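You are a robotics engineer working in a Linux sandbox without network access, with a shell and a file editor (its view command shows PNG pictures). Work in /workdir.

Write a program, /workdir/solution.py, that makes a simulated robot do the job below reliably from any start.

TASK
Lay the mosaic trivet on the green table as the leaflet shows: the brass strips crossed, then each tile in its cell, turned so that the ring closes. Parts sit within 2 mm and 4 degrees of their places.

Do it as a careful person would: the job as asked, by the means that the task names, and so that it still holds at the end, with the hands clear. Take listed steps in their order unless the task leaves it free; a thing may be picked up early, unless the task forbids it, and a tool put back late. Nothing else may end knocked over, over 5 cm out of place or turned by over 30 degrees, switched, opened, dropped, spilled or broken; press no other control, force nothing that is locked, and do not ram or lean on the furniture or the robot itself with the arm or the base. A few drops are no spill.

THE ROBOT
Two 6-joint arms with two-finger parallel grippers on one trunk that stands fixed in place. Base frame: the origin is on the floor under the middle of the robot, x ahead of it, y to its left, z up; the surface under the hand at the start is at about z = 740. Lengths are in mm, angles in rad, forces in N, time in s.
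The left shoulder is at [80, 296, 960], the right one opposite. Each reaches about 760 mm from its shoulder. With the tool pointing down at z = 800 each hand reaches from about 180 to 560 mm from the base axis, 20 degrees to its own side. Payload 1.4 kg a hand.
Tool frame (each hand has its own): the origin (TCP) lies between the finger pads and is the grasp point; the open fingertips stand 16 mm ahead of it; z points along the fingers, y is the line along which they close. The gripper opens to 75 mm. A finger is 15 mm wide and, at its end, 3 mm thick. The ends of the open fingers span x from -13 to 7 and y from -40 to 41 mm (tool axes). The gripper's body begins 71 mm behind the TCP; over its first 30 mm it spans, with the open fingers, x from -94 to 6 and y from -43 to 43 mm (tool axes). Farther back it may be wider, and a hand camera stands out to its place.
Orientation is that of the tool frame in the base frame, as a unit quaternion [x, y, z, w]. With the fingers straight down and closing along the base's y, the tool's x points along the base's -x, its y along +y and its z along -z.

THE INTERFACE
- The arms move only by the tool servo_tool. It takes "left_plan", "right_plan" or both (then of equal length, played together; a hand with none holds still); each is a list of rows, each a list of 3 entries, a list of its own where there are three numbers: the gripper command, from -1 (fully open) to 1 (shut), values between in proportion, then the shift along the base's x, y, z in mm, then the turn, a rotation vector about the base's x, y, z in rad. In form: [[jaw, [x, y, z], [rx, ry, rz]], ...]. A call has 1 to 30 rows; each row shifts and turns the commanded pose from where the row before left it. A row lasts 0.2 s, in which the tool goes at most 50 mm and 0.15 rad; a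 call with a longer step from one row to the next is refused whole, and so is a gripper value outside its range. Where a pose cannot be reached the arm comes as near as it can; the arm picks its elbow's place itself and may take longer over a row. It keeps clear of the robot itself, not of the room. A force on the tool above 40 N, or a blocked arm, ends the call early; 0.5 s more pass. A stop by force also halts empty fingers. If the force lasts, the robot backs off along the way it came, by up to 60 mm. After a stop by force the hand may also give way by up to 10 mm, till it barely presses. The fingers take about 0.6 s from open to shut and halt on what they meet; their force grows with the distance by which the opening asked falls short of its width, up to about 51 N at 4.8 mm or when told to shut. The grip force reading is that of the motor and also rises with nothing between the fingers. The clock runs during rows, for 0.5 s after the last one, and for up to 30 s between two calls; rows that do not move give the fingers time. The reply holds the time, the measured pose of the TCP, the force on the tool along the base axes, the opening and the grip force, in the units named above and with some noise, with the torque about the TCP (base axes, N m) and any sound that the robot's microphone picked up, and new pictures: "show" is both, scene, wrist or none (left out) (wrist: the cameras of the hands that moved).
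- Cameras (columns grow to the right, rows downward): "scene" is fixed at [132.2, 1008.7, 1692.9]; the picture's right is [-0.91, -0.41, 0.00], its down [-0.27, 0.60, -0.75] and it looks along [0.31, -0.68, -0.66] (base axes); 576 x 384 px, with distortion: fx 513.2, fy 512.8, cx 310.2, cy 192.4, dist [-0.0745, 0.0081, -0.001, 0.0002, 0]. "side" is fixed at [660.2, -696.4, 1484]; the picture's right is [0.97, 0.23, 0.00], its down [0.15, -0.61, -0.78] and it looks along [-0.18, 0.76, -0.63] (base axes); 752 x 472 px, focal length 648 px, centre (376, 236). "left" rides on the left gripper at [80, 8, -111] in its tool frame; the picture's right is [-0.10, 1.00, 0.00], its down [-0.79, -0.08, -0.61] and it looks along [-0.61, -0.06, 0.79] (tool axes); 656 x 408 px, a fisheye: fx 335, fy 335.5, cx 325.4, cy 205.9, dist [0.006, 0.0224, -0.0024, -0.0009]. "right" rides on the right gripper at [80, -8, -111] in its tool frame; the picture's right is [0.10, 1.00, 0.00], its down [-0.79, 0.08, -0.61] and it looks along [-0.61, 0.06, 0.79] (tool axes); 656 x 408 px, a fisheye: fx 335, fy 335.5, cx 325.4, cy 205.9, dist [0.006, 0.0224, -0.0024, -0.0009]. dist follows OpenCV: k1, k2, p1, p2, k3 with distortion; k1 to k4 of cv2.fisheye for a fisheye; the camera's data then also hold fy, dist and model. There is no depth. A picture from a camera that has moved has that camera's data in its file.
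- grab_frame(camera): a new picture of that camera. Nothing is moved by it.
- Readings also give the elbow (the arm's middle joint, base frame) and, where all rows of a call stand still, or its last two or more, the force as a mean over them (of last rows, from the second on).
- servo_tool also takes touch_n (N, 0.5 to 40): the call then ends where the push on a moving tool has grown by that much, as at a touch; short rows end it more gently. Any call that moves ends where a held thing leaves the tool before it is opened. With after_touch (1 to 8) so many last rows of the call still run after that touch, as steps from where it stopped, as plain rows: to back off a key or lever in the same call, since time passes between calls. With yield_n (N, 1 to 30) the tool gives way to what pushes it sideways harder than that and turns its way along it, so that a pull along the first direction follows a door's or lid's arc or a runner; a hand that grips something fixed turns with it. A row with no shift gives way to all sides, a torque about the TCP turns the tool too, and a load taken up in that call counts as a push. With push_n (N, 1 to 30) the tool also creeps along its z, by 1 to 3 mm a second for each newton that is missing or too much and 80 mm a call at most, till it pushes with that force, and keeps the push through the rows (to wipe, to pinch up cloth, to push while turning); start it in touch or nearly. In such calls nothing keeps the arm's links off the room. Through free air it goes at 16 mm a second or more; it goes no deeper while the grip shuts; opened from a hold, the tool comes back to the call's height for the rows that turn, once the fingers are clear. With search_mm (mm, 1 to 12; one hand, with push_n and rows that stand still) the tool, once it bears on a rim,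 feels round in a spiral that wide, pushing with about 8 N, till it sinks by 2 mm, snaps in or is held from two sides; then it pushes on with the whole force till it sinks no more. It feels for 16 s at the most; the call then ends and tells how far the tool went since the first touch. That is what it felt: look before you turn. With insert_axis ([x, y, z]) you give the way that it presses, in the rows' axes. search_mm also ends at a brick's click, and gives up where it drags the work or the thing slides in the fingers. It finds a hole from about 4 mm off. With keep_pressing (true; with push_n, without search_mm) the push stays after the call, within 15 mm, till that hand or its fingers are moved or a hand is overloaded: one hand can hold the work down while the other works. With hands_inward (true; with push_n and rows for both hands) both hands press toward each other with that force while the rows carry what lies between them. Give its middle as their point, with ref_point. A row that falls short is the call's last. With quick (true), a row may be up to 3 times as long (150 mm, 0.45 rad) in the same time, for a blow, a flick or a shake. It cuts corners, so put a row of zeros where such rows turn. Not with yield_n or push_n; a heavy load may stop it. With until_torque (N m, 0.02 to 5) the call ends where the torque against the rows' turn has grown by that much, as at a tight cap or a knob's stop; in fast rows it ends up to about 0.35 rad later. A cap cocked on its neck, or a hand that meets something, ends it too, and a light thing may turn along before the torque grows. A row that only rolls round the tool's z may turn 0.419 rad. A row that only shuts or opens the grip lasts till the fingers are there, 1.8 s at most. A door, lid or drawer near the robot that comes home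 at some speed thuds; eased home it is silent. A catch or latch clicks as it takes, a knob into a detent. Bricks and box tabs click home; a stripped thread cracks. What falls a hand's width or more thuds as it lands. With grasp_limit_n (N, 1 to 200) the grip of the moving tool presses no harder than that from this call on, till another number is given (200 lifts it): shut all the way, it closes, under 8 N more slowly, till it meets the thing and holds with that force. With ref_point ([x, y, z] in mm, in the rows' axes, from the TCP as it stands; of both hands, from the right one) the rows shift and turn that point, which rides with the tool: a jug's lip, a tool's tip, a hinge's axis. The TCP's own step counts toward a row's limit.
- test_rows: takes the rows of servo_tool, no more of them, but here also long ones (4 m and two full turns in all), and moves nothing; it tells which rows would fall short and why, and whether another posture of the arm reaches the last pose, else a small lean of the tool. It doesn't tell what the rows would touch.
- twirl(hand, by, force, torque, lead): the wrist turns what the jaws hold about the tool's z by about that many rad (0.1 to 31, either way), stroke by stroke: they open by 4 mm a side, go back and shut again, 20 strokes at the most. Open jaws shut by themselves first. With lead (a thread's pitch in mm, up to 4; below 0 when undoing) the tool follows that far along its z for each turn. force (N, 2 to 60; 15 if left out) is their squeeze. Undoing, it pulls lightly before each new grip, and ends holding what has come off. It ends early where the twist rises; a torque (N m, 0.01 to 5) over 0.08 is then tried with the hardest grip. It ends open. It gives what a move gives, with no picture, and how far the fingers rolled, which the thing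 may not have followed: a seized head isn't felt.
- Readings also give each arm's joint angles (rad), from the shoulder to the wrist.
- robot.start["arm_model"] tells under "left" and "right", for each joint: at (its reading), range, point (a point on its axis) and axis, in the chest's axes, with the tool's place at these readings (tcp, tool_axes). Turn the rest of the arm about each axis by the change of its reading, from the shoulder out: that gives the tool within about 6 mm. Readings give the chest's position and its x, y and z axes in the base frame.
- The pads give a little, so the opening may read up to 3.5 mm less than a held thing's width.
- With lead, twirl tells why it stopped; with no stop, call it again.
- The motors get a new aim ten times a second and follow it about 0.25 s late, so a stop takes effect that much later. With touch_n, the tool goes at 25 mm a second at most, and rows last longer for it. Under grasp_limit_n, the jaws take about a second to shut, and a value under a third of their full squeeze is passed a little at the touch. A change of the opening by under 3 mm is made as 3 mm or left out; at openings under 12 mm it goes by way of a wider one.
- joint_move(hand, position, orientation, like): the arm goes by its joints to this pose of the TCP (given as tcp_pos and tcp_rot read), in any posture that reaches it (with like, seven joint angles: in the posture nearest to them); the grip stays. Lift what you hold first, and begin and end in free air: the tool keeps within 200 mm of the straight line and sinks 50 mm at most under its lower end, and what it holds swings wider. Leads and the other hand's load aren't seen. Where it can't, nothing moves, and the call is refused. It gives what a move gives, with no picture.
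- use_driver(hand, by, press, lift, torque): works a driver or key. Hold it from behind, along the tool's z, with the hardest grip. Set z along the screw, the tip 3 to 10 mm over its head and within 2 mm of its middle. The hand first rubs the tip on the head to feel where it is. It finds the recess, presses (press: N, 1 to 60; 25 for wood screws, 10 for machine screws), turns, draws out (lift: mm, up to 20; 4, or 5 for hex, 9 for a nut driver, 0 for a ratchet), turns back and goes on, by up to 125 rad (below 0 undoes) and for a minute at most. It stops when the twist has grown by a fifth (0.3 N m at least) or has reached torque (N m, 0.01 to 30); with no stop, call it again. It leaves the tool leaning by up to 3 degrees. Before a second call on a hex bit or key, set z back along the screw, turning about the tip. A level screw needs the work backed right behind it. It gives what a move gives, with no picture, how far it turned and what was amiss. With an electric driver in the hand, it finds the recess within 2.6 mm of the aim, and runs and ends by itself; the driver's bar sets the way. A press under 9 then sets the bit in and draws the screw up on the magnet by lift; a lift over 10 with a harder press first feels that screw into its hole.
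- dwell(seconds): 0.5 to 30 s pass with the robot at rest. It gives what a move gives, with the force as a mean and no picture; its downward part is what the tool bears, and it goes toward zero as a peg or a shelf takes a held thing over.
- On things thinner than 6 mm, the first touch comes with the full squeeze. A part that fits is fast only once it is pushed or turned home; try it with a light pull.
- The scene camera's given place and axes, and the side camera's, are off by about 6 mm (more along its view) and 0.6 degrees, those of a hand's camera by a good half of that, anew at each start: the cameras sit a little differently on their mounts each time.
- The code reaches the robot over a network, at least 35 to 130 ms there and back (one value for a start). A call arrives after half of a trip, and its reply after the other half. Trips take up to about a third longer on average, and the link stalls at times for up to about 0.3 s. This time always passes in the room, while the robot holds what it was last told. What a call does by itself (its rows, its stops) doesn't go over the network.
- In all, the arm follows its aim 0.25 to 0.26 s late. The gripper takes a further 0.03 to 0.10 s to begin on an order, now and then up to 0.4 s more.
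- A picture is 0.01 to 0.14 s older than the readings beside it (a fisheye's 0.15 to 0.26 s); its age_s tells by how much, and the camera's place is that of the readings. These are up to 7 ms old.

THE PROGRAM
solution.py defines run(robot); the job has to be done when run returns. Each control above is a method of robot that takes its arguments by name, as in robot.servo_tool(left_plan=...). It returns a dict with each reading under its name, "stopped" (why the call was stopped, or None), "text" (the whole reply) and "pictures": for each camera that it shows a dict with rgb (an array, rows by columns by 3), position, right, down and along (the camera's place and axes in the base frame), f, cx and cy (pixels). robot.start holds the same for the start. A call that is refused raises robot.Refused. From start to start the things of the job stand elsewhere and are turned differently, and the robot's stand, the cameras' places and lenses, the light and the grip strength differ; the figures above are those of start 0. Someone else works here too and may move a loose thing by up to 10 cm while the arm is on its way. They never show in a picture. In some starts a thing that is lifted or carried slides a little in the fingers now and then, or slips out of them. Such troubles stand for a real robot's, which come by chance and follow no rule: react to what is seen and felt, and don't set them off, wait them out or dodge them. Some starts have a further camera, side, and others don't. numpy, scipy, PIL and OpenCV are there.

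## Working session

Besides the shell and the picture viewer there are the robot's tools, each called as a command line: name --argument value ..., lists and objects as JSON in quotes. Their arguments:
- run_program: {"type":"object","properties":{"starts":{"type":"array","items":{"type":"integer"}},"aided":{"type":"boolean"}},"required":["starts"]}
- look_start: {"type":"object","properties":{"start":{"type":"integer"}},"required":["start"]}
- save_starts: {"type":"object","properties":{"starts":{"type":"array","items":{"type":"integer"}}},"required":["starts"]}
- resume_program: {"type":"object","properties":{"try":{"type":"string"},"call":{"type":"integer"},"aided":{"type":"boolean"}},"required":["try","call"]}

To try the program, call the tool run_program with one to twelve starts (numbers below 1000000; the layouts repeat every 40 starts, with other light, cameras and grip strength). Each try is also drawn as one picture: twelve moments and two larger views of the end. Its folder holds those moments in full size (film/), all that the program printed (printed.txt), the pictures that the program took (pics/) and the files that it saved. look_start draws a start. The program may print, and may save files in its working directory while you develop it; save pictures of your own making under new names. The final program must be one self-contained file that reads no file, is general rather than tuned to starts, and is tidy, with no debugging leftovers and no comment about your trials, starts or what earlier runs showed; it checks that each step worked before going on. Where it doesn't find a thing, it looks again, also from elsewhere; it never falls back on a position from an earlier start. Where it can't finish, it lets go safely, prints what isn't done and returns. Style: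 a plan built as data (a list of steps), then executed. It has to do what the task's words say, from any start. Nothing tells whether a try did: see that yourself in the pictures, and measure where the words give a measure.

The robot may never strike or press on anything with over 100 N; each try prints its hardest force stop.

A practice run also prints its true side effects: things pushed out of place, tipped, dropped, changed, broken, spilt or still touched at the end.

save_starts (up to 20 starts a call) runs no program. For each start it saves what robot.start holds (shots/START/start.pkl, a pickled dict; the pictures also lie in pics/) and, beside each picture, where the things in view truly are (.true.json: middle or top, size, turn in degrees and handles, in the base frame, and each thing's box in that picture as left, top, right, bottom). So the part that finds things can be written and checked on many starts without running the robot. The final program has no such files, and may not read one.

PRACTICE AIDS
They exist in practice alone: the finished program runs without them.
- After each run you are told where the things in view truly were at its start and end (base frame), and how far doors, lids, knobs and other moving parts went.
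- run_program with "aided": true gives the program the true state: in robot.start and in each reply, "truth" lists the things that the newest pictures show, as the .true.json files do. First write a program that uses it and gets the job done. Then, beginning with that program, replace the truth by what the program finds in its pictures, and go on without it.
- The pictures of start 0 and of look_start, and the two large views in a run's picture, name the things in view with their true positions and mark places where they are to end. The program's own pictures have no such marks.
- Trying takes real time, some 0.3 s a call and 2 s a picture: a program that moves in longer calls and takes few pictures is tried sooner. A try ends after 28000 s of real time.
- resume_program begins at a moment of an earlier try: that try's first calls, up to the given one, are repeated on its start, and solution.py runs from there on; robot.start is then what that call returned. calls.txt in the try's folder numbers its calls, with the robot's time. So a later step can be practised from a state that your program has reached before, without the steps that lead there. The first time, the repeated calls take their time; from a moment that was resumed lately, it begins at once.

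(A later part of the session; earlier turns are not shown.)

```bash
cd /workdir; sed -n 1085,1560p solution.py
```

```text
        for view in views:
            self.clutter.note(view, self.table)
        self.redraw_clutter()
        self.find_strips(views)


# ---------------------------------------------------------------------------- choosing grasps

LEANS = (-30, -15, 0, 10, 20, 28, 35, 41, 46, 50, 53)
HOVER = 40.0
LEVEL = 0.045
FULL_REACH = 690.0
TIPS = np.array([0.0, 0.0, FINGERTIP[2], 1.0])

# The robot's own parts as boxes: the beam that carries the arms, their feet, and a hand that is parked.
BEAM = pose((0, 0, 826)), np.array([166.0, 500.0, 42.0])
FEET = [(pose((80, 296 * side, 920)), np.array([42.0, 42.0, 90.0])) for side in (-1, 1)]
PARKED = {side: (pose((220, 380 * side, 1050)), np.array([150.0, 85.0, 130.0])) for side in (-1, 1)}
# The corners of the room round the gripper's body that the robot keeps clear of itself.
BODY_GUARD = np.array(list(product((-90, 0), (-62, 62), [-55])))

# A pinch lies so far back from the part's middle, with the jaws so wide, and may be askew by
# some degrees, which reaches farther. Only an exact pinch tells how the part sits in the fingers.
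Pinch = namedtuple("Pinch", "back width askew exact cost leans", defaults=[LEANS])
TILE_PINCHES = (Pinch(0, 64, 0, True, 0), Pinch(12, 64, 0, True, 1),
                *(Pinch(19 - abs(askew) / 2, 75, askew, False, 2 + abs(askew) / 8) for askew in (0, -12, 12, -24, 24)))
STANDING_PINCHES = (Pinch(14, 26, 0, True, 0), Pinch(50, 26, 0, True, 1.5),
                    *(Pinch(back, 14, 0, False, 3) for back in (-50, 0, 50)),
                    *(Pinch(back, 15, askew, False, 2 + abs(askew) / 10)
                      for back in (14, 50) for askew in (-15, 15, -30, 30)))
FLAT_PINCHES = (Pinch(0, 30, 0, True, 0), Pinch(50, 30, 0, False, 2),
                *(Pinch(0, 36, askew, False, 5) for askew in (-25, 25)))
RAKE_PINCHES = (Pinch(66, 26, 0, True, 0, (35, 41)),)

# The tool's pose in the part's axes is twist @ hold before the fingers close, and hold after.
Grasp = namedtuple("Grasp", "arm hold twist width exact")
Move = namedtuple("Move", "cost grasp goal")


class Trouble(Exception):
    """A step didn't go as meant."""


def hand_points(width):
    """Points on the outside of the fingers, the gripper's body, the camera and the wrist."""
    finger = np.array([(6.3, 2.6, 16), (-5.3, 2.6, 16), (6.3, 5, 2), (-18, 2, 2), (6.3, 7.5, -11),
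                       (-30, 2, -11), (6.4, 16, -31), (6.4, 24, -51), (-55, 2, -40)]) + (0, width / 2, 0)
    body = [(6, 43, -71), (-45, 43, -71), (-94, 43, -71), (-94, 14, -71), (45, 25, -100), (92, 22, -104),
            (35, 40, -167)]
    one = np.vstack([finger, body])
    return np.vstack([one, one * (1, -1, 1)])


def part_points(part):
    return np.array(list(product(np.linspace(-1, 1, 5), (-1, 1), (-1, 1)))) * part.half


def box_gaps(box, points):
    return (np.abs(apply(inverse(box[0]), points)) - box[1]).max(1)


def extent(part, direction):
    """The part's size along a direction given in its own axes."""
    return 2 * np.abs(direction[:3]) @ part.half


def grasp_pose(height, back, lean):
    """The tool with the lowest corner of its fingertips at this height."""
    middle = height + 5.8 * abs(np.sin(np.radians(lean)))
    return hand_pose((-back, 0, middle), 0, lean) @ pose((-0.5, 0, -FINGERTIP[2]))


def lean_of(tool):
    return np.degrees(np.arccos(-tool[2, 2]))


def grasps(part, arms, only=None):
    """The ways to take hold of the part as it lies, each as a move that goes nowhere yet."""
    if isinstance(part, Tile):
        pinches, quarters, axis, height = TILE_PINCHES, range(4), UP, 1.2
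    elif part.flat:
        pinches, quarters, axis, height = FLAT_PINCHES, (0, 2), UP, -STRIP_HALF[1]
    else:
        pinches, quarters, axis, height = STANDING_PINCHES, (0, 2), AHEAD, -2.0
    for arm, pinch, quarter in product(arms, only or pinches, quarters):
        side = uppermost(part.pose) @ spin(quarter * np.pi / 2)
        twist = side @ spin(np.radians(pinch.askew), axis) @ inverse(side)
        for lean in pinch.leans:
            # A leaning finger has to stay between the strips that cross the one it holds.
            back = pinch.back - (0.4 * max(lean - 15, 0) if pinch is STANDING_PINCHES[0] else 0)
            back = -back if lean < 0 and isinstance(part, Tile) else back
            yield Move(pinch.cost + ((lean - 15) / 20) ** 2,
                       Grasp(arm, side @ grasp_pose(height, back, lean), twist, pinch.width, pinch.exact), None)


def distance_from(arm, place):
    """How far out the arm has to reach for a place. An arm that falls short does so the more when it is stretched."""
    way = (place - arm.pivots[0])[:2]
    return max(np.linalg.norm(way), np.linalg.norm(way - 1.5 * arm.errors[6:8]))


def grip_angle(grip):
    """How far the fingers lean when the strip that they hold is level."""
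    return np.degrees(np.arctan2(grip[2, 0], -grip[0, 0]) % (2 * np.pi))


def swung(grip, angle):
    """The grip after the strip has turned between the pads to this angle."""
    pads = np.array([0.5, 0, 11])
    return pose(pads) @ spin(np.radians(angle - grip_angle(grip)), LEFT) @ pose(-pads) @ grip


def sloping(foot, slope):
    """A strip that slopes down by so many degrees along the foot's x, and rests there on its end."""
    return foot @ spin(np.radians(slope), LEFT) @ pose(STRIP_HALF * (-1, 0, np.sign(90 - slope)))


def inward(arm, part):
    return unit((arm.pivots[0] - part.pose[:3, 3]) * (1, 1, 0))


def raking_pose(arm, foot, slope):
    """The tool when the strip that it holds slopes down and away from the shoulder to this place."""
    ahead, aside, _ = foot - arm.pivots[0]
    return sloping(pose(foot) @ spin(np.arctan2(aside, ahead)), slope) @ inverse(arm.grip)


def swing_poses(grip, foot, slopes, angle):
    """The tool's way while a strip that rests on its end goes from one slope to another and turns to the angle."""
    return [sloping(foot, slope) @ inverse(swung(grip, now))
            for slope, now in np.linspace((slopes[0], grip_angle(grip)), (slopes[1], angle), 7)]


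def cheapest(moves):
    return sorted((move for move in moves if move.cost < np.inf), key=lambda move: move.cost)


def unlike(moves, count):
    """The cheapest moves that differ in the arm or in the side from which it takes the part."""
    return cheapest({(move.grasp.arm, *move.grasp.hold[:3, 1].round()): move for move in moves[::-1]}.values())[:count]


class Planner:
    """Chooses arms, grasps and paths by what the arms can reach and what is in the way."""

    def __init__(self, world):
        self.world = world
        self.troubled = []

    @staticmethod
    def strain(arm, tool, width=OPEN):
        """A cost that rises near the ends of the joints' ranges and near the robot itself, endless out of reach."""
        if tool[2, 2] > -0.3:
            return np.inf
        joints, miss = arm.solve(tool)
        if miss > 1:
            return np.inf
        hand = np.vstack([hand_points(width), BODY_GUARD])
        points = np.vstack([apply(where, hand) for where in (tool, arm.forward(joints)[0])])
        gap = min(box_gaps(box, points).min() for box in (BEAM, *FEET, PARKED[-arm.side]))
        if gap < 0:
            return np.inf
        room = np.minimum(joints - arm.limits[0], arm.limits[1] - joints)
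        margins = np.where(np.arange(6) == ELBOW, 0.5, 0.2)
        return (7 * np.sum(np.maximum(1 - room / margins, 0) ** 2) + 16 * max(1 - gap / 40, 0) ** 2
                + 0.6 * (joints[4] - np.pi / 2) ** 2 + 0.05 * joints[5] ** 2)

    def crowding(self, tool, width, boxes):
        """A cost that rises as the hand, leaning a little more than meant, comes near anything."""
        local = hand_points(width)
        points = apply(tool @ pose(FINGERTIP) @ spin(0.05, LEFT) @ pose(-FINGERTIP), local)
        flat, tall = self.world.clutter.gaps(points, self.world.table)
        for box in boxes:
            flat = np.minimum(flat, box_gaps(box, points))
        behind = FINGERTIP[2] - local[:, 2]
        flat = np.where(behind > 0, np.minimum(flat, points[:, 2] - self.world.table), flat)
        margins = 3 + 0.14 * behind
        return ((np.where(behind > 40, 12, 2) * np.clip(1 - flat / margins, 0, 3) ** 2).max()
                + 6 * np.clip(1 - tall / (margins + 12), 0, 3).max() ** 2)

    def cost(self, arm, tool, width, boxes):
        """What it costs to bring the hand down to this pose."""
        strain = self.strain(arm, tool, width)
        if strain < np.inf:
            strain = max(strain, self.strain(arm, pose(UP * HOVER) @ tool, width))
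        if strain == np.inf:
            return strain
        again = sum(other is arm and np.linalg.norm(step_between(where, tool) / np.repeat([80, 0.5], 3)) < 1
                    for other, where in self.troubled)
        return strain + self.crowding(tool, width, boxes) + 3 * again

    def picking(self, part, moves, where):
        """The moves with the cost added of picking the part up there, cheapest first."""
        boxes = self.world.boxes(part)
        clutter = self.world.clutter
        if (isinstance(part, Strip) and not part.flat and abs(where[2, 0]) < LEVEL
                and where[2, 3] > self.world.table + 7 and clutter.to_covered[clutter.grid.index(where[:3, 3])] < 12):
            # The holder has ribs under a strip's ends.
            moves = [move for move in moves if abs((move.grasp.hold @ TIPS)[0]) < 30]
        points = apply(where, part_points(part))

        def cost_of(grasp):
            tool = where @ grasp.twist @ grasp.hold
            hidden = hidden_by([BEAM], (tool @ grasp.arm.mount)[:3, 3] + UP * HOVER, points).mean()
            return self.cost(grasp.arm, tool, grasp.width, boxes) + 30 * hidden

        return cheapest(Move(cost + cost_of(grasp), grasp, goal) for cost, grasp, goal in moves)

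    def placing(self, part, moves, goals, weight=1):
        """The moves taken on to each of their arm's goals, cheapest first."""
        boxes = self.world.boxes(part)
        return cheapest(Move(cost + weight * self.cost(grasp.arm, goal @ grasp.hold,
                                                       extent(part, grasp.hold[:, 1]), boxes), grasp, goal)
                        for cost, grasp, _ in moves for goal in goals[grasp.arm])

    def seating(self, part, moves, goals):
        """The same where the part has to fit, so that the camera needs to see it from above."""
        return cheapest(Move(cost + max(lean_of(goal @ grasp.hold) - 30, 0) ** 2 / 45, grasp, goal)
                        for cost, grasp, goal in self.placing(part, moves, goals, 2))

    def route(self, part, goals, pinches=None):
        """The next move toward the goals that each arm has, and whether it gets there or only to a better grasp."""
        arms = self.world.arms.values()
        exact = [move for move in grasps(part, goals, pinches) if move.grasp.exact]
        level = np.abs(part.pose[2, :3]).max() > 0.9995 or isinstance(part, Tile)
        direct = self.seating(part, self.picking(part, exact, part.pose), goals)[:1] if level else []
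        if direct and direct[0].cost < 6:
            return direct[0], True
        firsts = unlike(self.picking(part, grasps(part, arms), part.pose), 3)
        finishes = unlike(self.seating(part, exact, goals), 3)
        staged = []
        for spot in self.free_spots(part):
            stops = self.placing(part, firsts, dict.fromkeys(arms, [spot]))
            seconds = stops and self.picking(part, finishes, spot)
            if seconds:
                staged.append(stops[0]._replace(cost=stops[0].cost + seconds[0].cost + 2))
        best = min(direct + staged, key=lambda move: move.cost, default=None)
        if best is None:
            raise Trouble(f"the {part.name} is out of reach")
        return best, any(best is move for move in direct)

    def straddling(self, tile, where, across):
        """An arm and a pose whose open fingers stand just above a tile there, one on each side along this way."""
        side = pose(where[:3, 3]) @ spin(np.arctan2(-across[0], across[1]))
        boxes = self.world.boxes(tile)
        poses = [(arm, side @ spin(about) @ grasp_pose(tile.half[2] + 3, 0, lean))
                 for arm, about, lean in product(self.world.arms.values(), (0, np.pi), LEANS)]
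        costs = [self.cost(arm, tool, OPEN, boxes) + (lean_of(tool) / 30) ** 2 for arm, tool in poses]
        return poses[np.argmin(costs)] if min(costs) < np.inf else None

    def room(self, part, where, boxes):
        """How far the part, lying there, would be from anything else."""
        clutter, points = self.world.clutter, apply(where, part_points(part))
        return min([clutter.to_covered[clutter.grid.index(points)].min()]
                   + [(np.abs(apply(inverse(other), points)) - half)[:, :2].max(1).min() for other, half in boxes])

    def pull(self, arm, tile, reach):
        """The shift, nearly square to a side, that best draws in a tile from beyond the reach, if any does."""
        frame, ways = self.world.frame, [np.zeros(3)]
        fixed = [(frame.pose @ wall, frame.wall_half) for wall in frame.walls] + [frame.handle()]
        least = min(self.room(tile, tile.pose, fixed) - 8, 6)
        for quarter, slant in product(range(4), (0.1, 0.35)):
            along = unit((levelled(tile.pose) @ spin(quarter * np.pi / 2))[:3, 0] + slant * inward(arm, tile))
            ways.append(along * next((run for run in range(0, 60, 10)
                                      if self.room(tile, pose(along * (run + 10)) @ tile.pose, fixed) < least), 60))
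        distances = [distance_from(arm, tile.pose[:3, 3] + way) for way in ways]
        return ways[np.argmin(distances)] if distances[0] > reach and min(distances) < distances[0] - 15 else None

    def free_spots(self, part):
        """Poses for the part on bare table within easy reach."""
        world, spots = self.world, []
        boxes, lying = world.boxes(part), inverse(uppermost(part.pose))
        for x, y, yaw in product(range(270, 420, 35), range(-240, 241, 60), range(0, 360, 30)):
            where = pose((x, y, world.table + extent(part, lying[2]) / 2)) @ spin(np.radians(yaw)) @ lying
            detour = np.hypot(x - 330, y - np.clip(part.pose[1, 3], -120, 120))
            spots.append((min(self.room(part, where, boxes), 45) - 0.03 * detour, where))
        return [where for _, where in sorted(spots, key=lambda spot: -spot[0])[:72]]

    def resting_place(self, arm):
        """Where the arm can set down what it holds."""
        part, hold = arm.held, inverse(arm.grip)
        part.pose = hand_pose((300, 0, 0), 0, 20) @ arm.grip
        part.pose[:3, 3] = arm.tool[:3, 3]
        moves = self.placing(part, [Move(0, Grasp(arm, hold, np.eye(4), 0, False), None)],
                             {arm: self.free_spots(part)})
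        if not moves:
            raise Trouble(f"there is no room to set the {part.name} down")
        return moves[0].goal

    def swing_way(self, arm, slopes, angle):
        """The tool's way for swinging the strip that the arm holds about a foot on bare table."""
        arm.held.pose = pose(arm.tool[:3, 3])
        boxes = self.world.boxes()
        ways = [swing_poses(arm.grip, spot @ pose(STRIP_HALF * (1, 0, -1)), slopes, angle)
                for spot in self.free_spots(arm.held)]
        costs = [self.cost(arm, tools[0], 3, boxes) + self.cost(arm, tools[-1], 3, boxes) for tools in ways]
        if min(costs) == np.inf:
            raise Trouble("there is no room to swing the strip")
        return ways[np.argmin(costs)]

    def viewpoints(self, place, headings, best_lean):
        """Arms and poses from which a place is seen along the headings (degrees, cost), best first and unlike."""
        boxes, looks = self.world.boxes(), []
        for arm, (yaw, extra), lean, distance in product(self.world.arms.values(), headings,
                                                         (-15, 0, 15, 30, 42), (185, 240)):
            sight = apply(arm.mount, distance * np.array([0, -np.sin(0.3), np.cos(0.3)]))
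            tool = hand_pose(place, yaw, lean) @ pose(-sight)
            strain = self.strain(arm, tool)
            if strain < np.inf and not hidden_by([BEAM], (tool @ arm.mount)[:3, 3], (place - 30 * AHEAD)[None])[0]:
                looks.append((strain + self.crowding(tool, OPEN, boxes) + extra + ((lean - best_lean) / 25) ** 2
                              + (distance - 185) / 40 + np.linalg.norm((tool - arm.tool)[:3, 3]) / 300, yaw, arm, tool))
        looks.sort(key=lambda look: look[0])
        while looks and looks[0][0] < 15:
            _, yaw, arm, tool = looks[0]
            yield arm, tool
            looks = [look for look in looks if np.cos(np.radians(look[1] - yaw)) < 0.85]

    def views_of(self, part):
        """Viewpoints for a part: a strip from its side, a tile from above."""
        if isinstance(part, Tile):
            return self.viewpoints(part.pose[:3, 3], [(yaw, 0) for yaw in range(-120, 121, 40)], 5)
        along = np.degrees(heading(part.pose))
        return self.viewpoints(part.pose[:3, 3], [(along + side * (90 + off), (off / 30) ** 2)
                                                  for side in (-1, 1) for off in (0, -25, 25, -45, 45)],
                               0 if part.flat else 28)

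    def path(self, arm, goal):
        """Joint angles along a way to the goal that stays low, but clear of everything."""
        world, start = self.world, arm.tool_at(arm.joints)
        end = arm.solve(goal)[0]
        count = int(max(np.linalg.norm(goal[:3, 3] - start[:3, 3]) / 45, np.abs(end - arm.joints).max() / 0.25)) + 1
        if count == 1:
            return [end]
        local = hand_points(arm.width)
        if arm.held:
            local = np.vstack([local, apply(arm.grip, part_points(arm.held))])
        stations = []
        for share in np.linspace(0, 1, count + 1):
            seed = arm.joints + share * (end - arm.joints)
            tool = pose(start[:3, 3] + share * (goal - start)[:3, 3], arm.tool_at(seed)[:3, :3])
            points = apply(tool, local)
            near_tall = world.clutter.to_tall[world.clutter.grid.index(points)] < 25
            floor = world.table + np.where(near_tall, Clutter.tall + 20, 48)
            lift = max((floor - points[:, 2]).max(), 0)
            front, _, top = apply(BEAM[0], BEAM[1]) + 20
            push = (front - points[points[:, 2] + lift < top, 0]).max(initial=0)
            stations.append((seed, tool, (push, 0, lift)))
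        shifts = ndimage.maximum_filter1d([shift for _, _, shift in stations], 3, axis=0)
        return [arm.solve(pose(shift) @ tool, seed)[0] for (seed, tool, _), shift in zip(stations, shifts)] + [end]


# ---------------------------------------------------------------------------- moving

# A swing of each joint's command that just overcomes its friction.
TREMOR = np.array([0.011, 0.027, -0.020, 0.013, 0.014, 0.015])
LOOSE, FIRM = 3, 200


class Motion:
    """Moves the arms, allowing for their soft and sticky joints, and takes their pictures."""

    def __init__(self, robot, world, planner):
        self.robot, self.world, self.planner = robot, world, planner

    def play(self, paths, stride=40.0, rest=0, show="none", **options):
        """Send each arm's command through its joint angles, then rest for some rows."""
        plans = {arm: arm.rows_through(aims, stride) for arm, aims in paths.items()}
        length = max(map(len, plans.values())) + rest
        for arm, rows in plans.items():
            rows += [[arm.jaw, [0, 0, 0], [0, 0, 0]]] * (length - len(rows))
        for first in range(0, length, 30):
            try:
                reply = self.robot.servo_tool(show=show if first + 30 >= length else "none", **options, **{
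                    f"{arm.hand}_plan": rows[first:first + 30] for arm, rows in plans.items()})
            except self.robot.Refused as refusal:
                self.break_off(paths, refusal)
            for arm in self.world.arms.values():
                arm.read(reply)
            if reply["stopped"]:
                self.break_off(paths, reply["stopped"])
            if "out of reach" in reply["text"] and not all(arm.adrift for arm in paths):
                self.break_off(paths, "the arm doesn't get there")
        return reply

    @staticmethod
    def break_off(arms, reason):
        for arm in arms:
            arm.aim, arm.adrift = arm.joints, True
        raise Trouble(reason)

    def pictures(self, arms):
        return self.play({arm: [] for arm in arms}, rest=1, show="wrist")["pictures"]

    def look(self, arm):
        return arm.view(self.pictures([arm])[arm.hand], arm.joints)

    def set_jaws(self, arm, width):
        jaw = 1 - 2 * width / OPEN
        if jaw != arm.jaw:
            arm.jaw = jaw
            self.play({arm: []}, rest=1)

    def squeeze(self, arm, force):
        self.play({arm: []}, rest=4, grasp_limit_n=force)

    def park(self, arm):
        goal = hand_pose((270, 380 * arm.side, self.world.table + 200), 10 * arm.side, 0)
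        if np.linalg.norm(arm.tool[:3, 3] - goal[:3, 3]) > 40:
            self.play({arm: self.planner.path(arm, goal)})

    def travel(self, arm, goal, alone=True):
        """A long move, with the other arm out of the way."""
        for other in self.world.arms.values():
            if alone and other is not arm:
                self.park(other)
        arm.correction, arm.sag, arm.settlings = np.eye(4), arm.sag / 2, 0
        path = self.planner.path(arm, goal)
        self.play({arm: [joints + arm.sag for joints in path]}, 30.0 if arm.held else 48.0, self.creep(arm, path))

    def travel_together(self, goals):
        """A long move of both arms, each on its own side."""
        paths = {arm: self.planner.path(arm, goal) for arm, goal in goals.items()}
        self.play(paths, rest=max(self.creep(arm, path) for arm, path in paths.items()))

    @staticmethod
    def creep(arm, path):
        """For how many rows the hand creeps on after the motors have stopped: more as the elbow straightens."""
        stretch = np.ptp(1 / np.sin(np.array([arm.joints[ELBOW], path[-1][ELBOW]]) / 2))
        return int(min(0.4 * stretch * (np.linalg.norm(arm.errors[6:]) or 35), 20))

    def glide(self, arm, legs, tail):
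        """Go through nearby poses (rows, pose) with a tremor that keeps the joints from sticking."""
        aims = [arm.aim]
        for rows, target in legs:
            aims += list(np.linspace(aims[-1], arm.joints_for(target) + arm.sag, rows + 1)[1:])
        sizes = np.r_[np.ones(len(aims) - 1), np.linspace(1, 0, tail)]
        aims = aims[1:] + aims[-1:] * tail
        self.play({arm: [aim + TREMOR * size * (-1) ** row for row, (aim, size) in enumerate(zip(aims, sizes))]})

    def settle(self, arm, target):
        """Come to rest at a pose in free air, learning how far the joints hang behind their command."""
        rows = int(np.linalg.norm(world_step(arm.tool, target) * (1, 1, 1, 100, 100, 100)) / 7) + 1
        self.glide(arm, [(rows, target)], 12)
        arm.settlings += 1
        arm.sag = np.clip(arm.sag + (arm.joints_for(target) - arm.joints) / (arm.settlings + 0.8), -0.05, 0.05)

    def regain(self, arm):
        """Find out, in free air, where a stop has left the arm's command."""
        self.park(arm)
        arm.sag = np.zeros(6)
        self.play({arm: [arm.aim + TREMOR * size * (-1) ** row for row, size in enumerate(np.linspace(1, 0, 12))]})
        arm.aim, arm.adrift = arm.joints, False

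    def relax(self, arm):
        """Stop pushing."""
        self.play({arm: [arm.joints + arm.sag]}, 10.0)

    def shift(self, arm, way, stride=8.0):
        """Go along a straight line without tremor, with the command ahead by the joints' friction."""
        goal = arm.joints_for(pose(way) @ arm.tool)
        friction = np.sign(goal - arm.joints) * np.minimum(np.abs(goal - arm.joints), 0.45 * np.abs(TREMOR))
        self.play({arm: [arm.joints + arm.sag + friction, goal + arm.sag + friction]}, stride)

    def touch(self, arm, target):
        """Lower the fingertips gently onto what is thought to be at the target. Tells how much higher it was."""
        def above():
            return (arm.tool @ pose(FINGERTIP) - target @ pose(FINGERTIP))[2, 3]

        self.shift(arm, -UP * (above() + 10), 2.0)
        return above()


# ---------------------------------------------------------------------------- doing the job

# Where the left hand looks from: x, y, height over the table, yaw and lean. The right mirrors it.
SURVEY = ((255, 235, 160, -5, -24), (300, 200, 160, -5, 7), (490, 320, 170, -60, 0),
```

run_program --starts '[30,31,32,33,34]'

```text
start 30: the program ran to its end; ended at 1971 s after 708 calls; force stops 0; side effects: none; picture: runs/043_start30/film.png
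truly, at the start (base frame, mm): brass strip middle [325.0, 146.0, 745.0], turned 70.0 degrees; brass strip middle [337.0, -184.0, 745.0], turned 9.0 degrees; brass strip middle [476.0, -83.0, 753.0], turned 2.0 degrees; brass strip middle [477.0, -119.0, 753.0], turned 2.0 degrees; blue mosaic tile middle [643.0, -61.0, 746.0], turned -94.0 degrees; orange mosaic tile middle [570.0, 288.0, 746.0], turned 110.0 degrees; green mosaic tile middle [498.0, 429.0, 746.0], turned 82.0 degrees; red mosaic tile middle [634.0, -201.0, 746.0], turned -91.0 degrees; black mosaic tile middle [755.0, 377.0, 746.0], turned -44.0 degrees; teal mosaic tile middle [413.0, 267.0, 746.0], turned -40.0 degrees; yellow mosaic tile middle [660.0, 61.0, 746.0], turned -93.0 degrees; purple mosaic tile middle [649.0, 309.0, 746.0], turned 164.0 degrees; brown mosaic tile middle [349.0, 398.0, 746.0], turned 133.0 degrees; amber carafe middle [420.0, -280.0, 774.0], turned -90.0 degrees; walnut ring middle [460.0, -404.0, 745.0], turned -86.0 degrees; grounds glass middle [515.0, -280.0, 774.0], turned -90.0 degrees
truly, at the end (base frame, mm): brass strip middle [507.0, 110.0, 757.0], turned 90.0 degrees; brass strip middle [453.0, 110.0, 757.0], turned 90.0 degrees; brass strip middle [480.0, 137.0, 757.0], turned 0.0 degrees; brass strip middle [480.0, 83.0, 757.0], turned 180.0 degrees; blue mosaic tile middle [535.0, 164.0, 758.0], turned -90.0 degrees; orange mosaic tile middle [534.0, 110.0, 758.0], turned -90.0 degrees; green mosaic tile middle [534.0, 55.0, 758.0], turned -90.0 degrees; red mosaic tile middle [479.0, 165.0, 758.0], turned -90.0 degrees; black mosaic tile middle [480.0, 110.0, 758.0], turned -90.0 degrees; teal mosaic tile middle [479.0, 56.0, 758.0], turned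 -90.0 degrees; yellow mosaic tile middle [425.0, 164.0, 758.0], turned -90.0 degrees; purple mosaic tile middle [426.0, 110.0, 758.0], turned -90.0 degrees; brown mosaic tile middle [426.0, 55.0, 758.0], turned -90.0 degrees; amber carafe middle [420.0, -280.0, 774.0], turned -90.0 degrees; walnut ring middle [460.0, -404.0, 745.0], turned -86.0 degrees; grounds glass middle [515.0, -280.0, 774.0], turned -90.0 degrees
yellow tile: the yellow tile isn't where it was
yellow tile: the yellow tile isn't in its seat
green tile: the green tile isn't in its seat
The trivet is laid.

start 31: the program ran to its end; ended at 2079 s after 713 calls; force stops 0; side effects: none; picture: runs/043_start31/film.png
truly, at the start (base frame, mm): brass strip middle [465.0, -302.0, 745.0], turned 15.0 degrees; brass strip middle [360.0, -117.0, 745.0], turned -81.0 degrees; brass strip middle [542.0, -184.0, 753.0], turned -4.0 degrees; brass strip middle [540.0, -220.0, 753.0], turned -4.0 degrees; blue mosaic tile middle [705.0, -200.0, 746.0], turned -125.0 degrees; orange mosaic tile middle [600.0, 156.0, 746.0], turned 114.0 degrees; green mosaic tile middle [347.0, 107.0, 746.0], turned 25.0 degrees; red mosaic tile middle [689.0, -302.0, 746.0], turned 113.0 degrees; black mosaic tile middle [679.0, 300.0, 746.0], turned -155.0 degrees; teal mosaic tile middle [419.0, 263.0, 746.0], turned -157.0 degrees; yellow mosaic tile middle [701.0, -76.0, 746.0], turned -148.0 degrees; purple mosaic tile middle [582.0, 336.0, 746.0], turned 34.0 degrees; brown mosaic tile middle [508.0, 239.0, 746.0], turned -68.0 degrees; amber carafe middle [470.0, -380.0, 774.0], turned -90.0 degrees; walnut ring middle [510.0, -504.0, 745.0], turned -86.0 degrees; trivet frame middle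 [555.0, 10.0, 751.0], turned -90.0 degrees
truly, at the end (base frame, mm): brass strip middle [503.0, 10.0, 757.0], turned 90.0 degrees; brass strip middle [557.0, 10.0, 757.0], turned -90.0 degrees; brass strip middle [530.0, 37.0, 757.0], turned -180.0 degrees; brass strip middle [530.0, -18.0, 757.0], turned 0.0 degrees; blue mosaic tile middle [584.0, 65.0, 758.0], turned -90.0 degrees; orange mosaic tile middle [585.0, 9.0, 758.0], turned -90.0 degrees; green mosaic tile middle [585.0, -45.0, 758.0], turned -90.0 degrees; red mosaic tile middle [530.0, 64.0, 758.0], turned -90.0 degrees; black mosaic tile middle [530.0, 10.0, 758.0], turned 180.0 degrees; teal mosaic tile middle [530.0, -45.0, 758.0], turned -90.0 degrees; yellow mosaic tile middle [476.0, 65.0, 758.0], turned -90.0 degrees; purple mosaic tile middle [476.0, 9.0, 758.0], turned -90.0 degrees; brown mosaic tile middle [476.0, -45.0, 758.0], turned -90.0 degrees; amber carafe middle [470.0, -380.0, 774.0], turned -90.0 degrees; walnut ring middle [510.0, -504.0, 745.0], turned -86.0 degrees; grounds glass middle [565.0, -380.0, 774.0], turned -90.0 degrees
upper strip on the left: the brass strip doesn't go in
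black tile: stopped in row 4 (left hand): the held thing left the tool; the commanded pose is now the measured one
teal tile: stopped in row 9 (left hand): the held thing left the tool; the commanded pose is now the measured one
teal tile: the hand doesn't get to its place
teal tile: the arm doesn't get there
green tile: stopped in row 5 (right hand): the held thing left the tool; the commanded pose is now the measured one
The trivet is laid.

start 32: the program ran to its end; ended at 1598 s after 551 calls; force stops 0; side effects: none; picture: runs/043_start32/film.png
truly, at the start (base frame, mm): brass strip middle [316.0, 81.0, 745.0], turned -100.0 degrees; brass strip middle [555.0, -224.0, 745.0], turned -4.0 degrees; brass strip middle [526.0, -118.0, 753.0], turned -3.0 degrees; brass strip middle [524.0, -154.0, 753.0], turned -3.0 degrees; blue mosaic tile middle [689.0, -53.0, 746.0], turned 60.0 degrees; orange mosaic tile middle [699.0, 290.0, 746.0], turned -103.0 degrees; green mosaic tile middle [616.0, 419.0, 746.0], turned 176.0 degrees; red mosaic tile middle [693.0, -172.0, 746.0], turned 159.0 degrees; black mosaic tile middle [347.0, 243.0, 746.0], turned 151.0 degrees; teal mosaic tile middle [438.0, 419.0, 746.0], turned -39.0 degrees; yellow mosaic tile middle [720.0, 102.0, 746.0], turned 169.0 degrees; purple mosaic tile middle [723.0, 199.0, 746.0], turned 82.0 degrees; brown mosaic tile middle [490.0, 255.0, 746.0], turned -134.0 degrees; amber carafe middle [470.0, -280.0, 774.0], turned -90.0 degrees; walnut ring middle [510.0, -404.0, 745.0], turned -86.0 degrees; grounds glass middle [565.0, -280.0, 774.0], turned -90.0 degrees
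truly, at the end (base frame, mm): brass strip middle [557.0, 110.0, 757.0], turned -90.0 degrees; brass strip middle [503.0, 110.0, 757.0], turned 90.0 degrees; brass strip middle [530.0, 83.0, 757.0], turned 180.0 degrees; brass strip middle [530.0, 137.0, 757.0], turned 180.0 degrees; blue mosaic tile middle [585.0, 165.0, 758.0], turned -90.0 degrees; orange mosaic tile middle [585.0, 109.0, 758.0], turned -90.0 degrees; green mosaic tile middle [583.0, 55.0, 758.0], turned -90.0 degrees; red mosaic tile middle [530.0, 165.0, 758.0], turned -90.0 degrees; black mosaic tile middle [530.0, 110.0, 758.0], turned 180.0 degrees; teal mosaic tile middle [530.0, 56.0, 758.0], turned -90.0 degrees; yellow mosaic tile middle [475.0, 164.0, 758.0], turned -90.0 degrees; purple mosaic tile middle [476.0, 110.0, 758.0], turned -90.0 degrees; brown mosaic tile middle [476.0, 55.0, 758.0], turned -90.0 degrees; amber carafe middle [470.0, -280.0, 774.0], turned -90.0 degrees; walnut ring middle [510.0, -404.0, 745.0], turned -86.0 degrees; grounds glass middle [565.0, -280.0, 774.0], turned -90.0 degrees
blue tile: the hand doesn't get to its place
The trivet is laid.

start 33: the program ran to its end; ended at 1598 s after 549 calls; force stops 0; side effects: none; picture: runs/043_start33/film.png
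truly, at the start (base frame, mm): brass strip middle [507.0, -270.0, 745.0], turned 7.0 degrees; brass strip middle [427.0, -133.0, 753.0], turned -14.0 degrees; brass strip middle [418.0, -168.0, 753.0], turned -14.0 degrees; brass strip middle [409.0, -203.0, 753.0], turned -14.0 degrees; blue mosaic tile middle [573.0, -125.0, 746.0], turned -160.0 degrees; orange mosaic tile middle [615.0, 334.0, 746.0], turned 58.0 degrees; green mosaic tile middle [334.0, 167.0, 746.0], turned -55.0 degrees; red mosaic tile middle [689.0, -161.0, 746.0], turned -16.0 degrees; black mosaic tile middle [453.0, 209.0, 746.0], turned 17.0 degrees; teal mosaic tile middle [420.0, 337.0, 746.0], turned 98.0 degrees; yellow mosaic tile middle [716.0, 99.0, 746.0], turned 98.0 degrees; purple mosaic tile middle [662.0, 212.0, 746.0], turned 150.0 degrees; brown mosaic tile middle [782.0, 306.0, 746.0], turned -67.0 degrees; amber carafe middle [470.0, -330.0, 774.0], turned -90.0 degrees; walnut ring middle [510.0, -454.0, 745.0], turned -86.0 degrees; grounds glass middle [565.0, -330.0, 774.0], turned -90.0 degrees
truly, at the end (base frame, mm): brass strip middle [557.0, 60.0, 757.0], turned 90.0 degrees; brass strip middle [503.0, 60.0, 757.0], turned 90.0 degrees; brass strip middle [530.0, 87.0, 757.0], turned -180.0 degrees; brass strip middle [530.0, 33.0, 757.0], turned 0.0 degrees; blue mosaic tile middle [584.0, 115.0, 758.0], turned -90.0 degrees; orange mosaic tile middle [585.0, 59.0, 758.0], turned -90.0 degrees; green mosaic tile middle [584.0, 5.0, 758.0], turned -90.0 degrees; red mosaic tile middle [530.0, 114.0, 758.0], turned -90.0 degrees; black mosaic tile middle [530.0, 60.0, 758.0], turned 0.0 degrees; teal mosaic tile middle [530.0, 6.0, 758.0], turned -90.0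 degrees; yellow mosaic tile middle [475.0, 114.0, 758.0], turned -90.0 degrees; purple mosaic tile middle [476.0, 60.0, 758.0], turned -90.0 degrees; brown mosaic tile middle [476.0, 5.0, 758.0], turned -90.0 degrees; amber carafe middle [470.0, -330.0, 774.0], turned -90.0 degrees; walnut ring middle [510.0, -454.0, 745.0], turned -86.0 degrees; strip holder middle [428.0, -149.0, 747.0], turned -103.0 degrees
The trivet is laid.

start 34: the program ran to its end; ended at 1066 s after 371 calls; force stops 0; side effects: none; picture: runs/043_start34/film.png
truly, at the start (base frame, mm): 
truly, at the end (base frame, mm): brass strip middle [507.0, 10.0, 757.0], turned 90.0 degrees; brass strip middle [453.0, 10.0, 757.0], turned 90.0 degrees; brass strip middle [480.0, 37.0, 757.0], turned 0.0 degrees; brass strip middle [480.0, -17.0, 757.0], turned 0.0 degrees; blue mosaic tile middle [534.0, 65.0, 758.0], turned -90.0 degrees; orange mosaic tile middle [534.0, 10.0, 758.0], turned -90.0 degrees; green mosaic tile middle [535.0, -45.0, 758.0], turned -90.0 degrees; red mosaic tile middle [480.0, 65.0, 758.0], turned -90.0 degrees; black mosaic tile middle [480.0, 10.0, 758.0], turned 90.0 degrees; teal mosaic tile middle [480.0, -44.0, 758.0], turned -90.0 degrees; yellow mosaic tile middle [426.0, 65.0, 758.0], turned -90.0 degrees; purple mosaic tile middle [427.0, 9.0, 758.0], turned -90.0 degrees; brown mosaic tile middle [426.0, -45.0, 758.0], turned -90.0 degrees; amber carafe middle [420.0, -380.0, 774.0], turned -90.0 degrees; walnut ring middle [460.0, -504.0, 745.0], turned -86.0 degrees; grounds glass middle [515.0, -380.0, 774.0], turned -90.0 degrees
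The trivet is laid.
```

View /workdir/runs/043_start31/film.png

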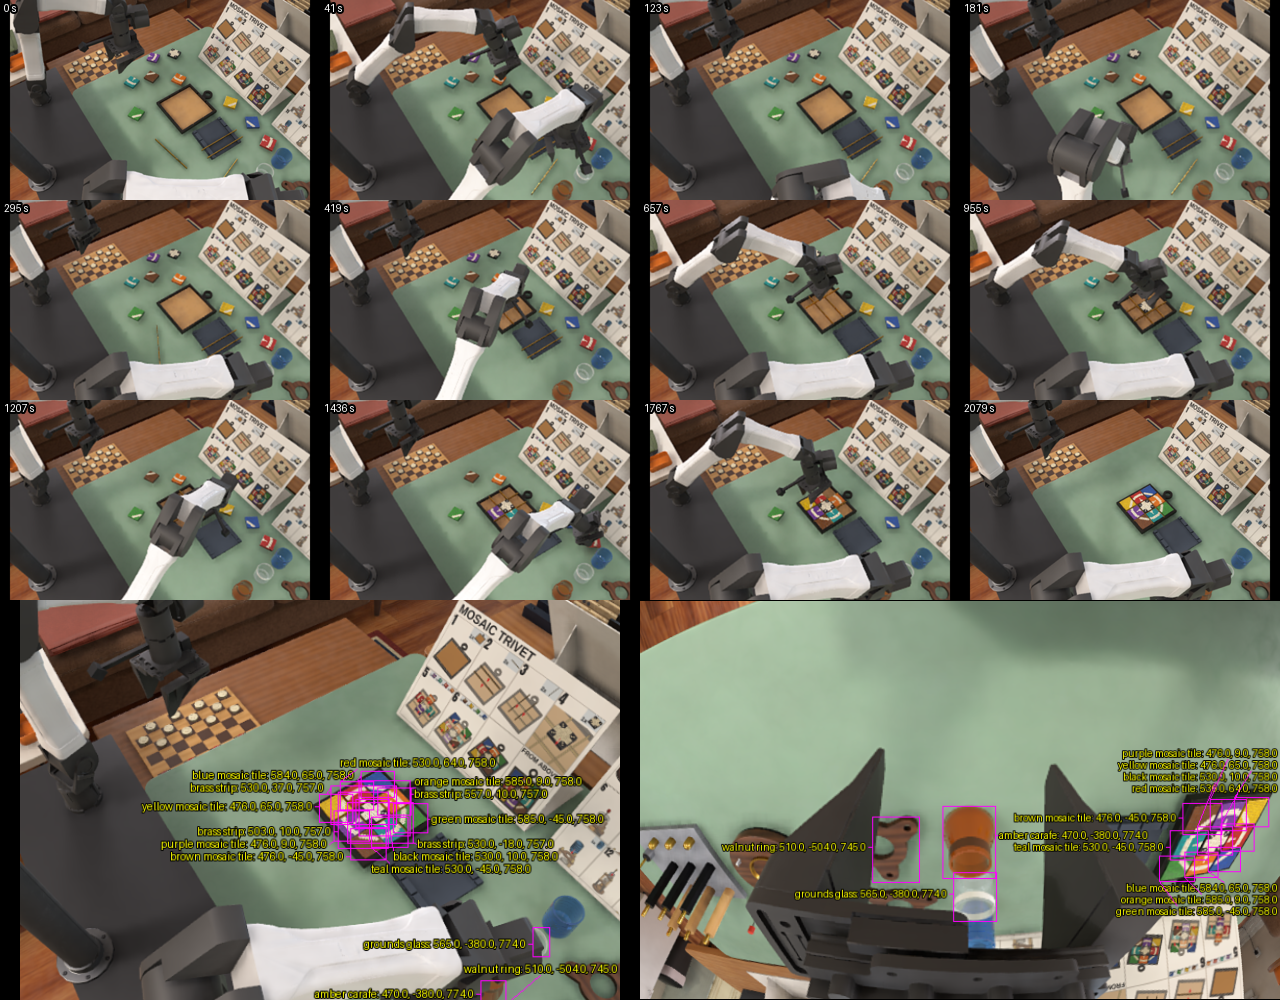

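run_program --starts '[35,36,37,38,39]'

```text
start 35: the program ran to its end; ended at 1215 s after 430 calls; force stops 0; side effects: none; picture: runs/044_start35/film.png
truly, at the start (base frame, mm): brass strip middle [438.0, -178.0, 753.0], turned -5.0 degrees; brass strip middle [372.0, 32.0, 745.0], turned -75.0 degrees; brass strip middle [431.0, -250.0, 753.0], turned -5.0 degrees; brass strip middle [428.0, -286.0, 753.0], turned -5.0 degrees; blue mosaic tile middle [600.0, -284.0, 746.0], turned 150.0 degrees; orange mosaic tile middle [398.0, 226.0, 746.0], turned 98.0 degrees; green mosaic tile middle [494.0, 133.0, 746.0], turned -28.0 degrees; red mosaic tile middle [682.0, -337.0, 746.0], turned -111.0 degrees; black mosaic tile middle [282.0, -12.0, 746.0], turned 74.0 degrees; teal mosaic tile middle [475.0, 262.0, 746.0], turned -77.0 degrees; yellow mosaic tile middle [704.0, -188.0, 746.0], turned 76.0 degrees; purple mosaic tile middle [693.0, 126.0, 746.0], turned 111.0 degrees; brown mosaic tile middle [578.0, 151.0, 746.0], turned 175.0 degrees; amber carafe middle [470.0, -430.0, 774.0], turned -90.0 degrees; walnut ring middle [510.0, -554.0, 745.0], turned -86.0 degrees; strip holder middle [433.0, -232.0, 747.0], turned -95.0 degrees
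truly, at the end (base frame, mm): brass strip middle [557.0, -40.0, 757.0], turned 90.0 degrees; brass strip middle [503.0, -40.0, 757.0], turned -90.0 degrees; brass strip middle [530.0, -13.0, 757.0], turned 0.0 degrees; brass strip middle [530.0, -68.0, 757.0], turned 0.0 degrees; blue mosaic tile middle [584.0, 15.0, 758.0], turned -90.0 degrees; orange mosaic tile middle [585.0, -41.0, 758.0], turned -90.0 degrees; green mosaic tile middle [583.0, -95.0, 758.0], turned -90.0 degrees; red mosaic tile middle [530.0, 15.0, 758.0], turned -90.0 degrees; black mosaic tile middle [530.0, -41.0, 758.0], turned 0.0 degrees; teal mosaic tile middle [529.0, -94.0, 758.0], turned -91.0 degrees; yellow mosaic tile middle [476.0, 14.0, 758.0], turned -90.0 degrees; purple mosaic tile middle [476.0, -41.0, 758.0], turned -90.0 degrees; brown mosaic tile middle [476.0, -94.0, 758.0], turned -90.0 degrees; amber carafe middle [470.0, -430.0, 774.0], turned -90.0 degrees; strip holder middle [441.0, -232.0, 747.0], turned -96.0 degrees; grounds glass middle [565.0, -430.0, 774.0], turned -90.0 degrees
yellow tile: the yellow tile isn't where it was
The trivet is laid.

start 36: the program ran to its end; ended at 2271 s after 805 calls; force stops 0; side effects: none; picture: runs/044_start36/film.png
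truly, at the start (base frame, mm): brass strip middle [346.0, -125.0, 745.0], turned 85.0 degrees; brass strip middle [542.0, -218.0, 753.0], turned 0.0 degrees; brass strip middle [542.0, -254.0, 753.0], turned 0.0 degrees; brass strip middle [542.0, -290.0, 753.0], turned 0.0 degrees; blue mosaic tile middle [710.0, -257.0, 746.0], turned -126.0 degrees; orange mosaic tile middle [689.0, 183.0, 746.0], turned -21.0 degrees; green mosaic tile middle [280.0, 59.0, 746.0], turned -81.0 degrees; red mosaic tile middle [707.0, -343.0, 746.0], turned -133.0 degrees; black mosaic tile middle [552.0, 100.0, 746.0], turned 144.0 degrees; teal mosaic tile middle [446.0, 154.0, 746.0], turned 164.0 degrees; yellow mosaic tile middle [685.0, -178.0, 746.0], turned 94.0 degrees; purple mosaic tile middle [597.0, 208.0, 746.0], turned -37.0 degrees; brown mosaic tile middle [407.0, 252.0, 746.0], turned -86.0 degrees; amber carafe middle [470.0, -430.0, 774.0], turned -90.0 degrees; walnut ring middle [510.0, -554.0, 745.0], turned -86.0 degrees; trivet frame middle [554.0, -40.0, 751.0], turned -90.0 degrees
truly, at the end (base frame, mm): brass strip middle [503.0, -40.0, 757.0], turned 90.0 degrees; brass strip middle [557.0, -40.0, 757.0], turned 90.0 degrees; brass strip middle [530.0, -68.0, 757.0], turned 180.0 degrees; brass strip middle [530.0, -13.0, 757.0], turned 0.0 degrees; blue mosaic tile middle [584.0, 15.0, 758.0], turned -90.0 degrees; orange mosaic tile middle [585.0, -41.0, 758.0], turned -90.0 degrees; green mosaic tile middle [585.0, -95.0, 758.0], turned -90.0 degrees; red mosaic tile middle [530.0, 15.0, 758.0], turned -90.0 degrees; black mosaic tile middle [530.0, -40.0, 758.0], turned 90.0 degrees; teal mosaic tile middle [530.0, -95.0, 758.0], turned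 -90.0 degrees; yellow mosaic tile middle [476.0, 13.0, 758.0], turned -90.0 degrees; purple mosaic tile middle [476.0, -40.0, 758.0], turned -90.0 degrees; brown mosaic tile middle [476.0, -95.0, 758.0], turned -90.0 degrees; amber carafe middle [470.0, -430.0, 774.0], turned -90.0 degrees; grounds glass middle [565.0, -430.0, 774.0], turned -90.0 degrees; walnut ring middle [510.0, -554.0, 745.0], turned -86.0 degrees
upper strip on the left: the brass strip isn't in its seat
upper strip on the left: the brass strip doesn't go in
upper strip on the left: the brass strip doesn't go in
upper strip on the left: the brass strip doesn't go in
upper strip on the right: stopped in row 7 (right hand): the held thing left the tool; the commanded pose is now the measured one
The trivet is laid.

start 37: the program ran to its end; ended at 1177 s after 429 calls; force stops 0; side effects: none; picture: runs/044_start37/film.png
truly, at the start (base frame, mm): brass strip middle [462.0, -349.0, 745.0], turned -172.0 degrees; brass strip middle [520.0, -204.0, 753.0], turned 3.0 degrees; brass strip middle [522.0, -240.0, 753.0], turned 3.0 degrees; brass strip middle [524.0, -276.0, 753.0], turned 3.0 degrees; blue mosaic tile middle [655.0, -255.0, 746.0], turned 22.0 degrees; orange mosaic tile middle [521.0, 197.0, 746.0], turned -90.0 degrees; green mosaic tile middle [616.0, 170.0, 746.0], turned -29.0 degrees; red mosaic tile middle [654.0, -341.0, 746.0], turned -39.0 degrees; black mosaic tile middle [509.0, 110.0, 746.0], turned 178.0 degrees; teal mosaic tile middle [307.0, 150.0, 746.0], turned -65.0 degrees; yellow mosaic tile middle [703.0, -113.0, 746.0], turned 175.0 degrees; purple mosaic tile middle [699.0, 154.0, 746.0], turned 91.0 degrees; brown mosaic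 tile middle [439.0, 288.0, 746.0], turned 60.0 degrees; amber carafe middle [470.0, -430.0, 774.0], turned -90.0 degrees; walnut ring middle [510.0, -554.0, 745.0], turned -86.0 degrees; grounds glass middle [565.0, -430.0, 774.0], turned -90.0 degrees
truly, at the end (base frame, mm): brass strip middle [503.0, -41.0, 757.0], turned -90.0 degrees; brass strip middle [557.0, -40.0, 757.0], turned 90.0 degrees; brass strip middle [530.0, -13.0, 757.0], turned 0.0 degrees; brass strip middle [530.0, -68.0, 757.0], turned 0.0 degrees; blue mosaic tile middle [585.0, 14.0, 758.0], turned -90.0 degrees; orange mosaic tile middle [585.0, -41.0, 758.0], turned -90.0 degrees; green mosaic tile middle [585.0, -95.0, 758.0], turned -90.0 degrees; red mosaic tile middle [529.0, 14.0, 758.0], turned -90.0 degrees; black mosaic tile middle [530.0, -40.0, 758.0], turned 180.0 degrees; teal mosaic tile middle [530.0, -95.0, 758.0], turned -90.0 degrees; yellow mosaic tile middle [476.0, 14.0, 758.0], turned -90.0 degrees; purple mosaic tile middle [476.0, -41.0, 758.0], turned -90.0 degrees; brown mosaic tile middle [476.0, -95.0, 758.0], turned -90.0 degrees; amber carafe middle [470.0, -430.0, 774.0], turned -90.0 degrees; grounds glass middle [565.0, -430.0, 774.0], turned -90.0 degrees; walnut ring middle [510.0, -554.0, 745.0], turned -86.0 degrees
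The trivet is laid.

start 38: the program ran to its end; ended at 1209 s after 436 calls; force stops 0; side effects: none; picture: runs/044_start38/film.png
truly, at the start (base frame, mm): brass strip middle [362.0, -201.0, 745.0], turned -82.0 degrees; brass strip middle [498.0, -167.0, 753.0], turned -8.0 degrees; brass strip middle [493.0, -203.0, 753.0], turned -8.0 degrees; brass strip middle [488.0, -238.0, 753.0], turned -8.0 degrees; blue mosaic tile middle [285.0, -266.0, 746.0], turned 145.0 degrees; orange mosaic tile middle [341.0, 121.0, 746.0], turned 67.0 degrees; green mosaic tile middle [256.0, 163.0, 746.0], turned -31.0 degrees; red mosaic tile middle [636.0, -266.0, 746.0], turned -39.0 degrees; black mosaic tile middle [442.0, 166.0, 746.0], turned 51.0 degrees; teal mosaic tile middle [342.0, 295.0, 746.0], turned -72.0 degrees; yellow mosaic tile middle [650.0, -134.0, 746.0], turned -9.0 degrees; purple mosaic tile middle [594.0, 249.0, 746.0], turned -24.0 degrees; brown mosaic tile middle [466.0, 278.0, 746.0], turned 113.0 degrees; amber carafe middle [420.0, -380.0, 774.0], turned -90.0 degrees; walnut ring middle [460.0, -504.0, 745.0], turned -86.0 degrees; grounds glass middle [515.0, -380.0, 774.0], turned -90.0 degrees
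truly, at the end (base frame, mm): brass strip middle [453.0, 10.0, 757.0], turned 90.0 degrees; brass strip middle [507.0, 10.0, 757.0], turned 90.0 degrees; brass strip middle [480.0, 37.0, 757.0], turned 0.0 degrees; brass strip middle [480.0, -18.0, 757.0], turned 0.0 degrees; blue mosaic tile middle [534.0, 64.0, 758.0], turned -89.0 degrees; orange mosaic tile middle [534.0, 9.0, 758.0], turned -90.0 degrees; green mosaic tile middle [534.0, -45.0, 758.0], turned -91.0 degrees; red mosaic tile middle [479.0, 64.0, 758.0], turned -90.0 degrees; black mosaic tile middle [480.0, 10.0, 758.0], turned 90.0 degrees; teal mosaic tile middle [479.0, -45.0, 758.0], turned -90.0 degrees; yellow mosaic tile middle [425.0, 65.0, 758.0], turned -90.0 degrees; purple mosaic tile middle [426.0, 9.0, 758.0], turned -90.0 degrees; brown mosaic tile middle [426.0, -45.0, 758.0], turned -90.0 degrees; amber carafe middle [420.0, -380.0, 774.0], turned -90.0 degrees; walnut ring middle [460.0, -504.0, 745.0], turned -86.0 degrees; grounds glass middle [515.0, -380.0, 774.0], turned -90.0 degrees
black tile: the black tile isn't where it was
The trivet is laid.

start 39: the program ran to its end; ended at 1052 s after 384 calls; force stops 0; side effects: none; picture: runs/044_start39/film.png
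truly, at the start (base frame, mm): brass strip middle [344.0, -62.0, 745.0], turned 101.0 degrees; brass strip middle [509.0, -255.0, 753.0], turned 7.0 degrees; brass strip middle [513.0, -290.0, 753.0], turned 7.0 degrees; brass strip middle [517.0, -326.0, 753.0], turned 7.0 degrees; blue mosaic tile middle [653.0, -385.0, 746.0], turned 59.0 degrees; orange mosaic tile middle [583.0, 67.0, 746.0], turned -49.0 degrees; green mosaic tile middle [437.0, 44.0, 746.0], turned -87.0 degrees; red mosaic tile middle [531.0, -395.0, 746.0], turned 170.0 degrees; black mosaic tile middle [632.0, 194.0, 746.0], turned 180.0 degrees; teal mosaic tile middle [365.0, 213.0, 746.0], turned -2.0 degrees; yellow mosaic tile middle [673.0, -45.0, 746.0], turned 92.0 degrees; purple mosaic tile middle [496.0, 128.0, 746.0], turned -179.0 degrees; brown mosaic tile middle [492.0, 229.0, 746.0], turned -68.0 degrees; amber carafe middle [420.0, -480.0, 774.0], turned -90.0 degrees; grounds glass middle [515.0, -480.0, 774.0], turned -90.0 degrees; walnut ring middle [460.0, -604.0, 745.0], turned -86.0 degrees
truly, at the end (base frame, mm): brass strip middle [453.0, -90.0, 757.0], turned 90.0 degrees; brass strip middle [507.0, -90.0, 757.0], turned 90.0 degrees; brass strip middle [480.0, -63.0, 757.0], turned 0.0 degrees; brass strip middle [480.0, -118.0, 757.0], turned 0.0 degrees; blue mosaic tile middle [534.0, -35.0, 758.0], turned -90.0 degrees; orange mosaic tile middle [534.0, -91.0, 758.0], turned -90.0 degrees; green mosaic tile middle [534.0, -145.0, 758.0], turned -90.0 degrees; red mosaic tile middle [480.0, -36.0, 758.0], turned -90.0 degrees; black mosaic tile middle [480.0, -90.0, 758.0], turned -180.0 degrees; teal mosaic tile middle [480.0, -145.0, 758.0], turned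 -90.0 degrees; yellow mosaic tile middle [427.0, -35.0, 758.0], turned -90.0 degrees; purple mosaic tile middle [426.0, -90.0, 758.0], turned -90.0 degrees; brown mosaic tile middle [426.0, -145.0, 758.0], turned -90.0 degrees; amber carafe middle [420.0, -480.0, 774.0], turned -90.0 degrees; grounds glass middle [515.0, -480.0, 774.0], turned -90.0 degrees; strip holder middle [511.0, -273.0, 747.0], turned -83.0 degrees
The trivet is laid.
```

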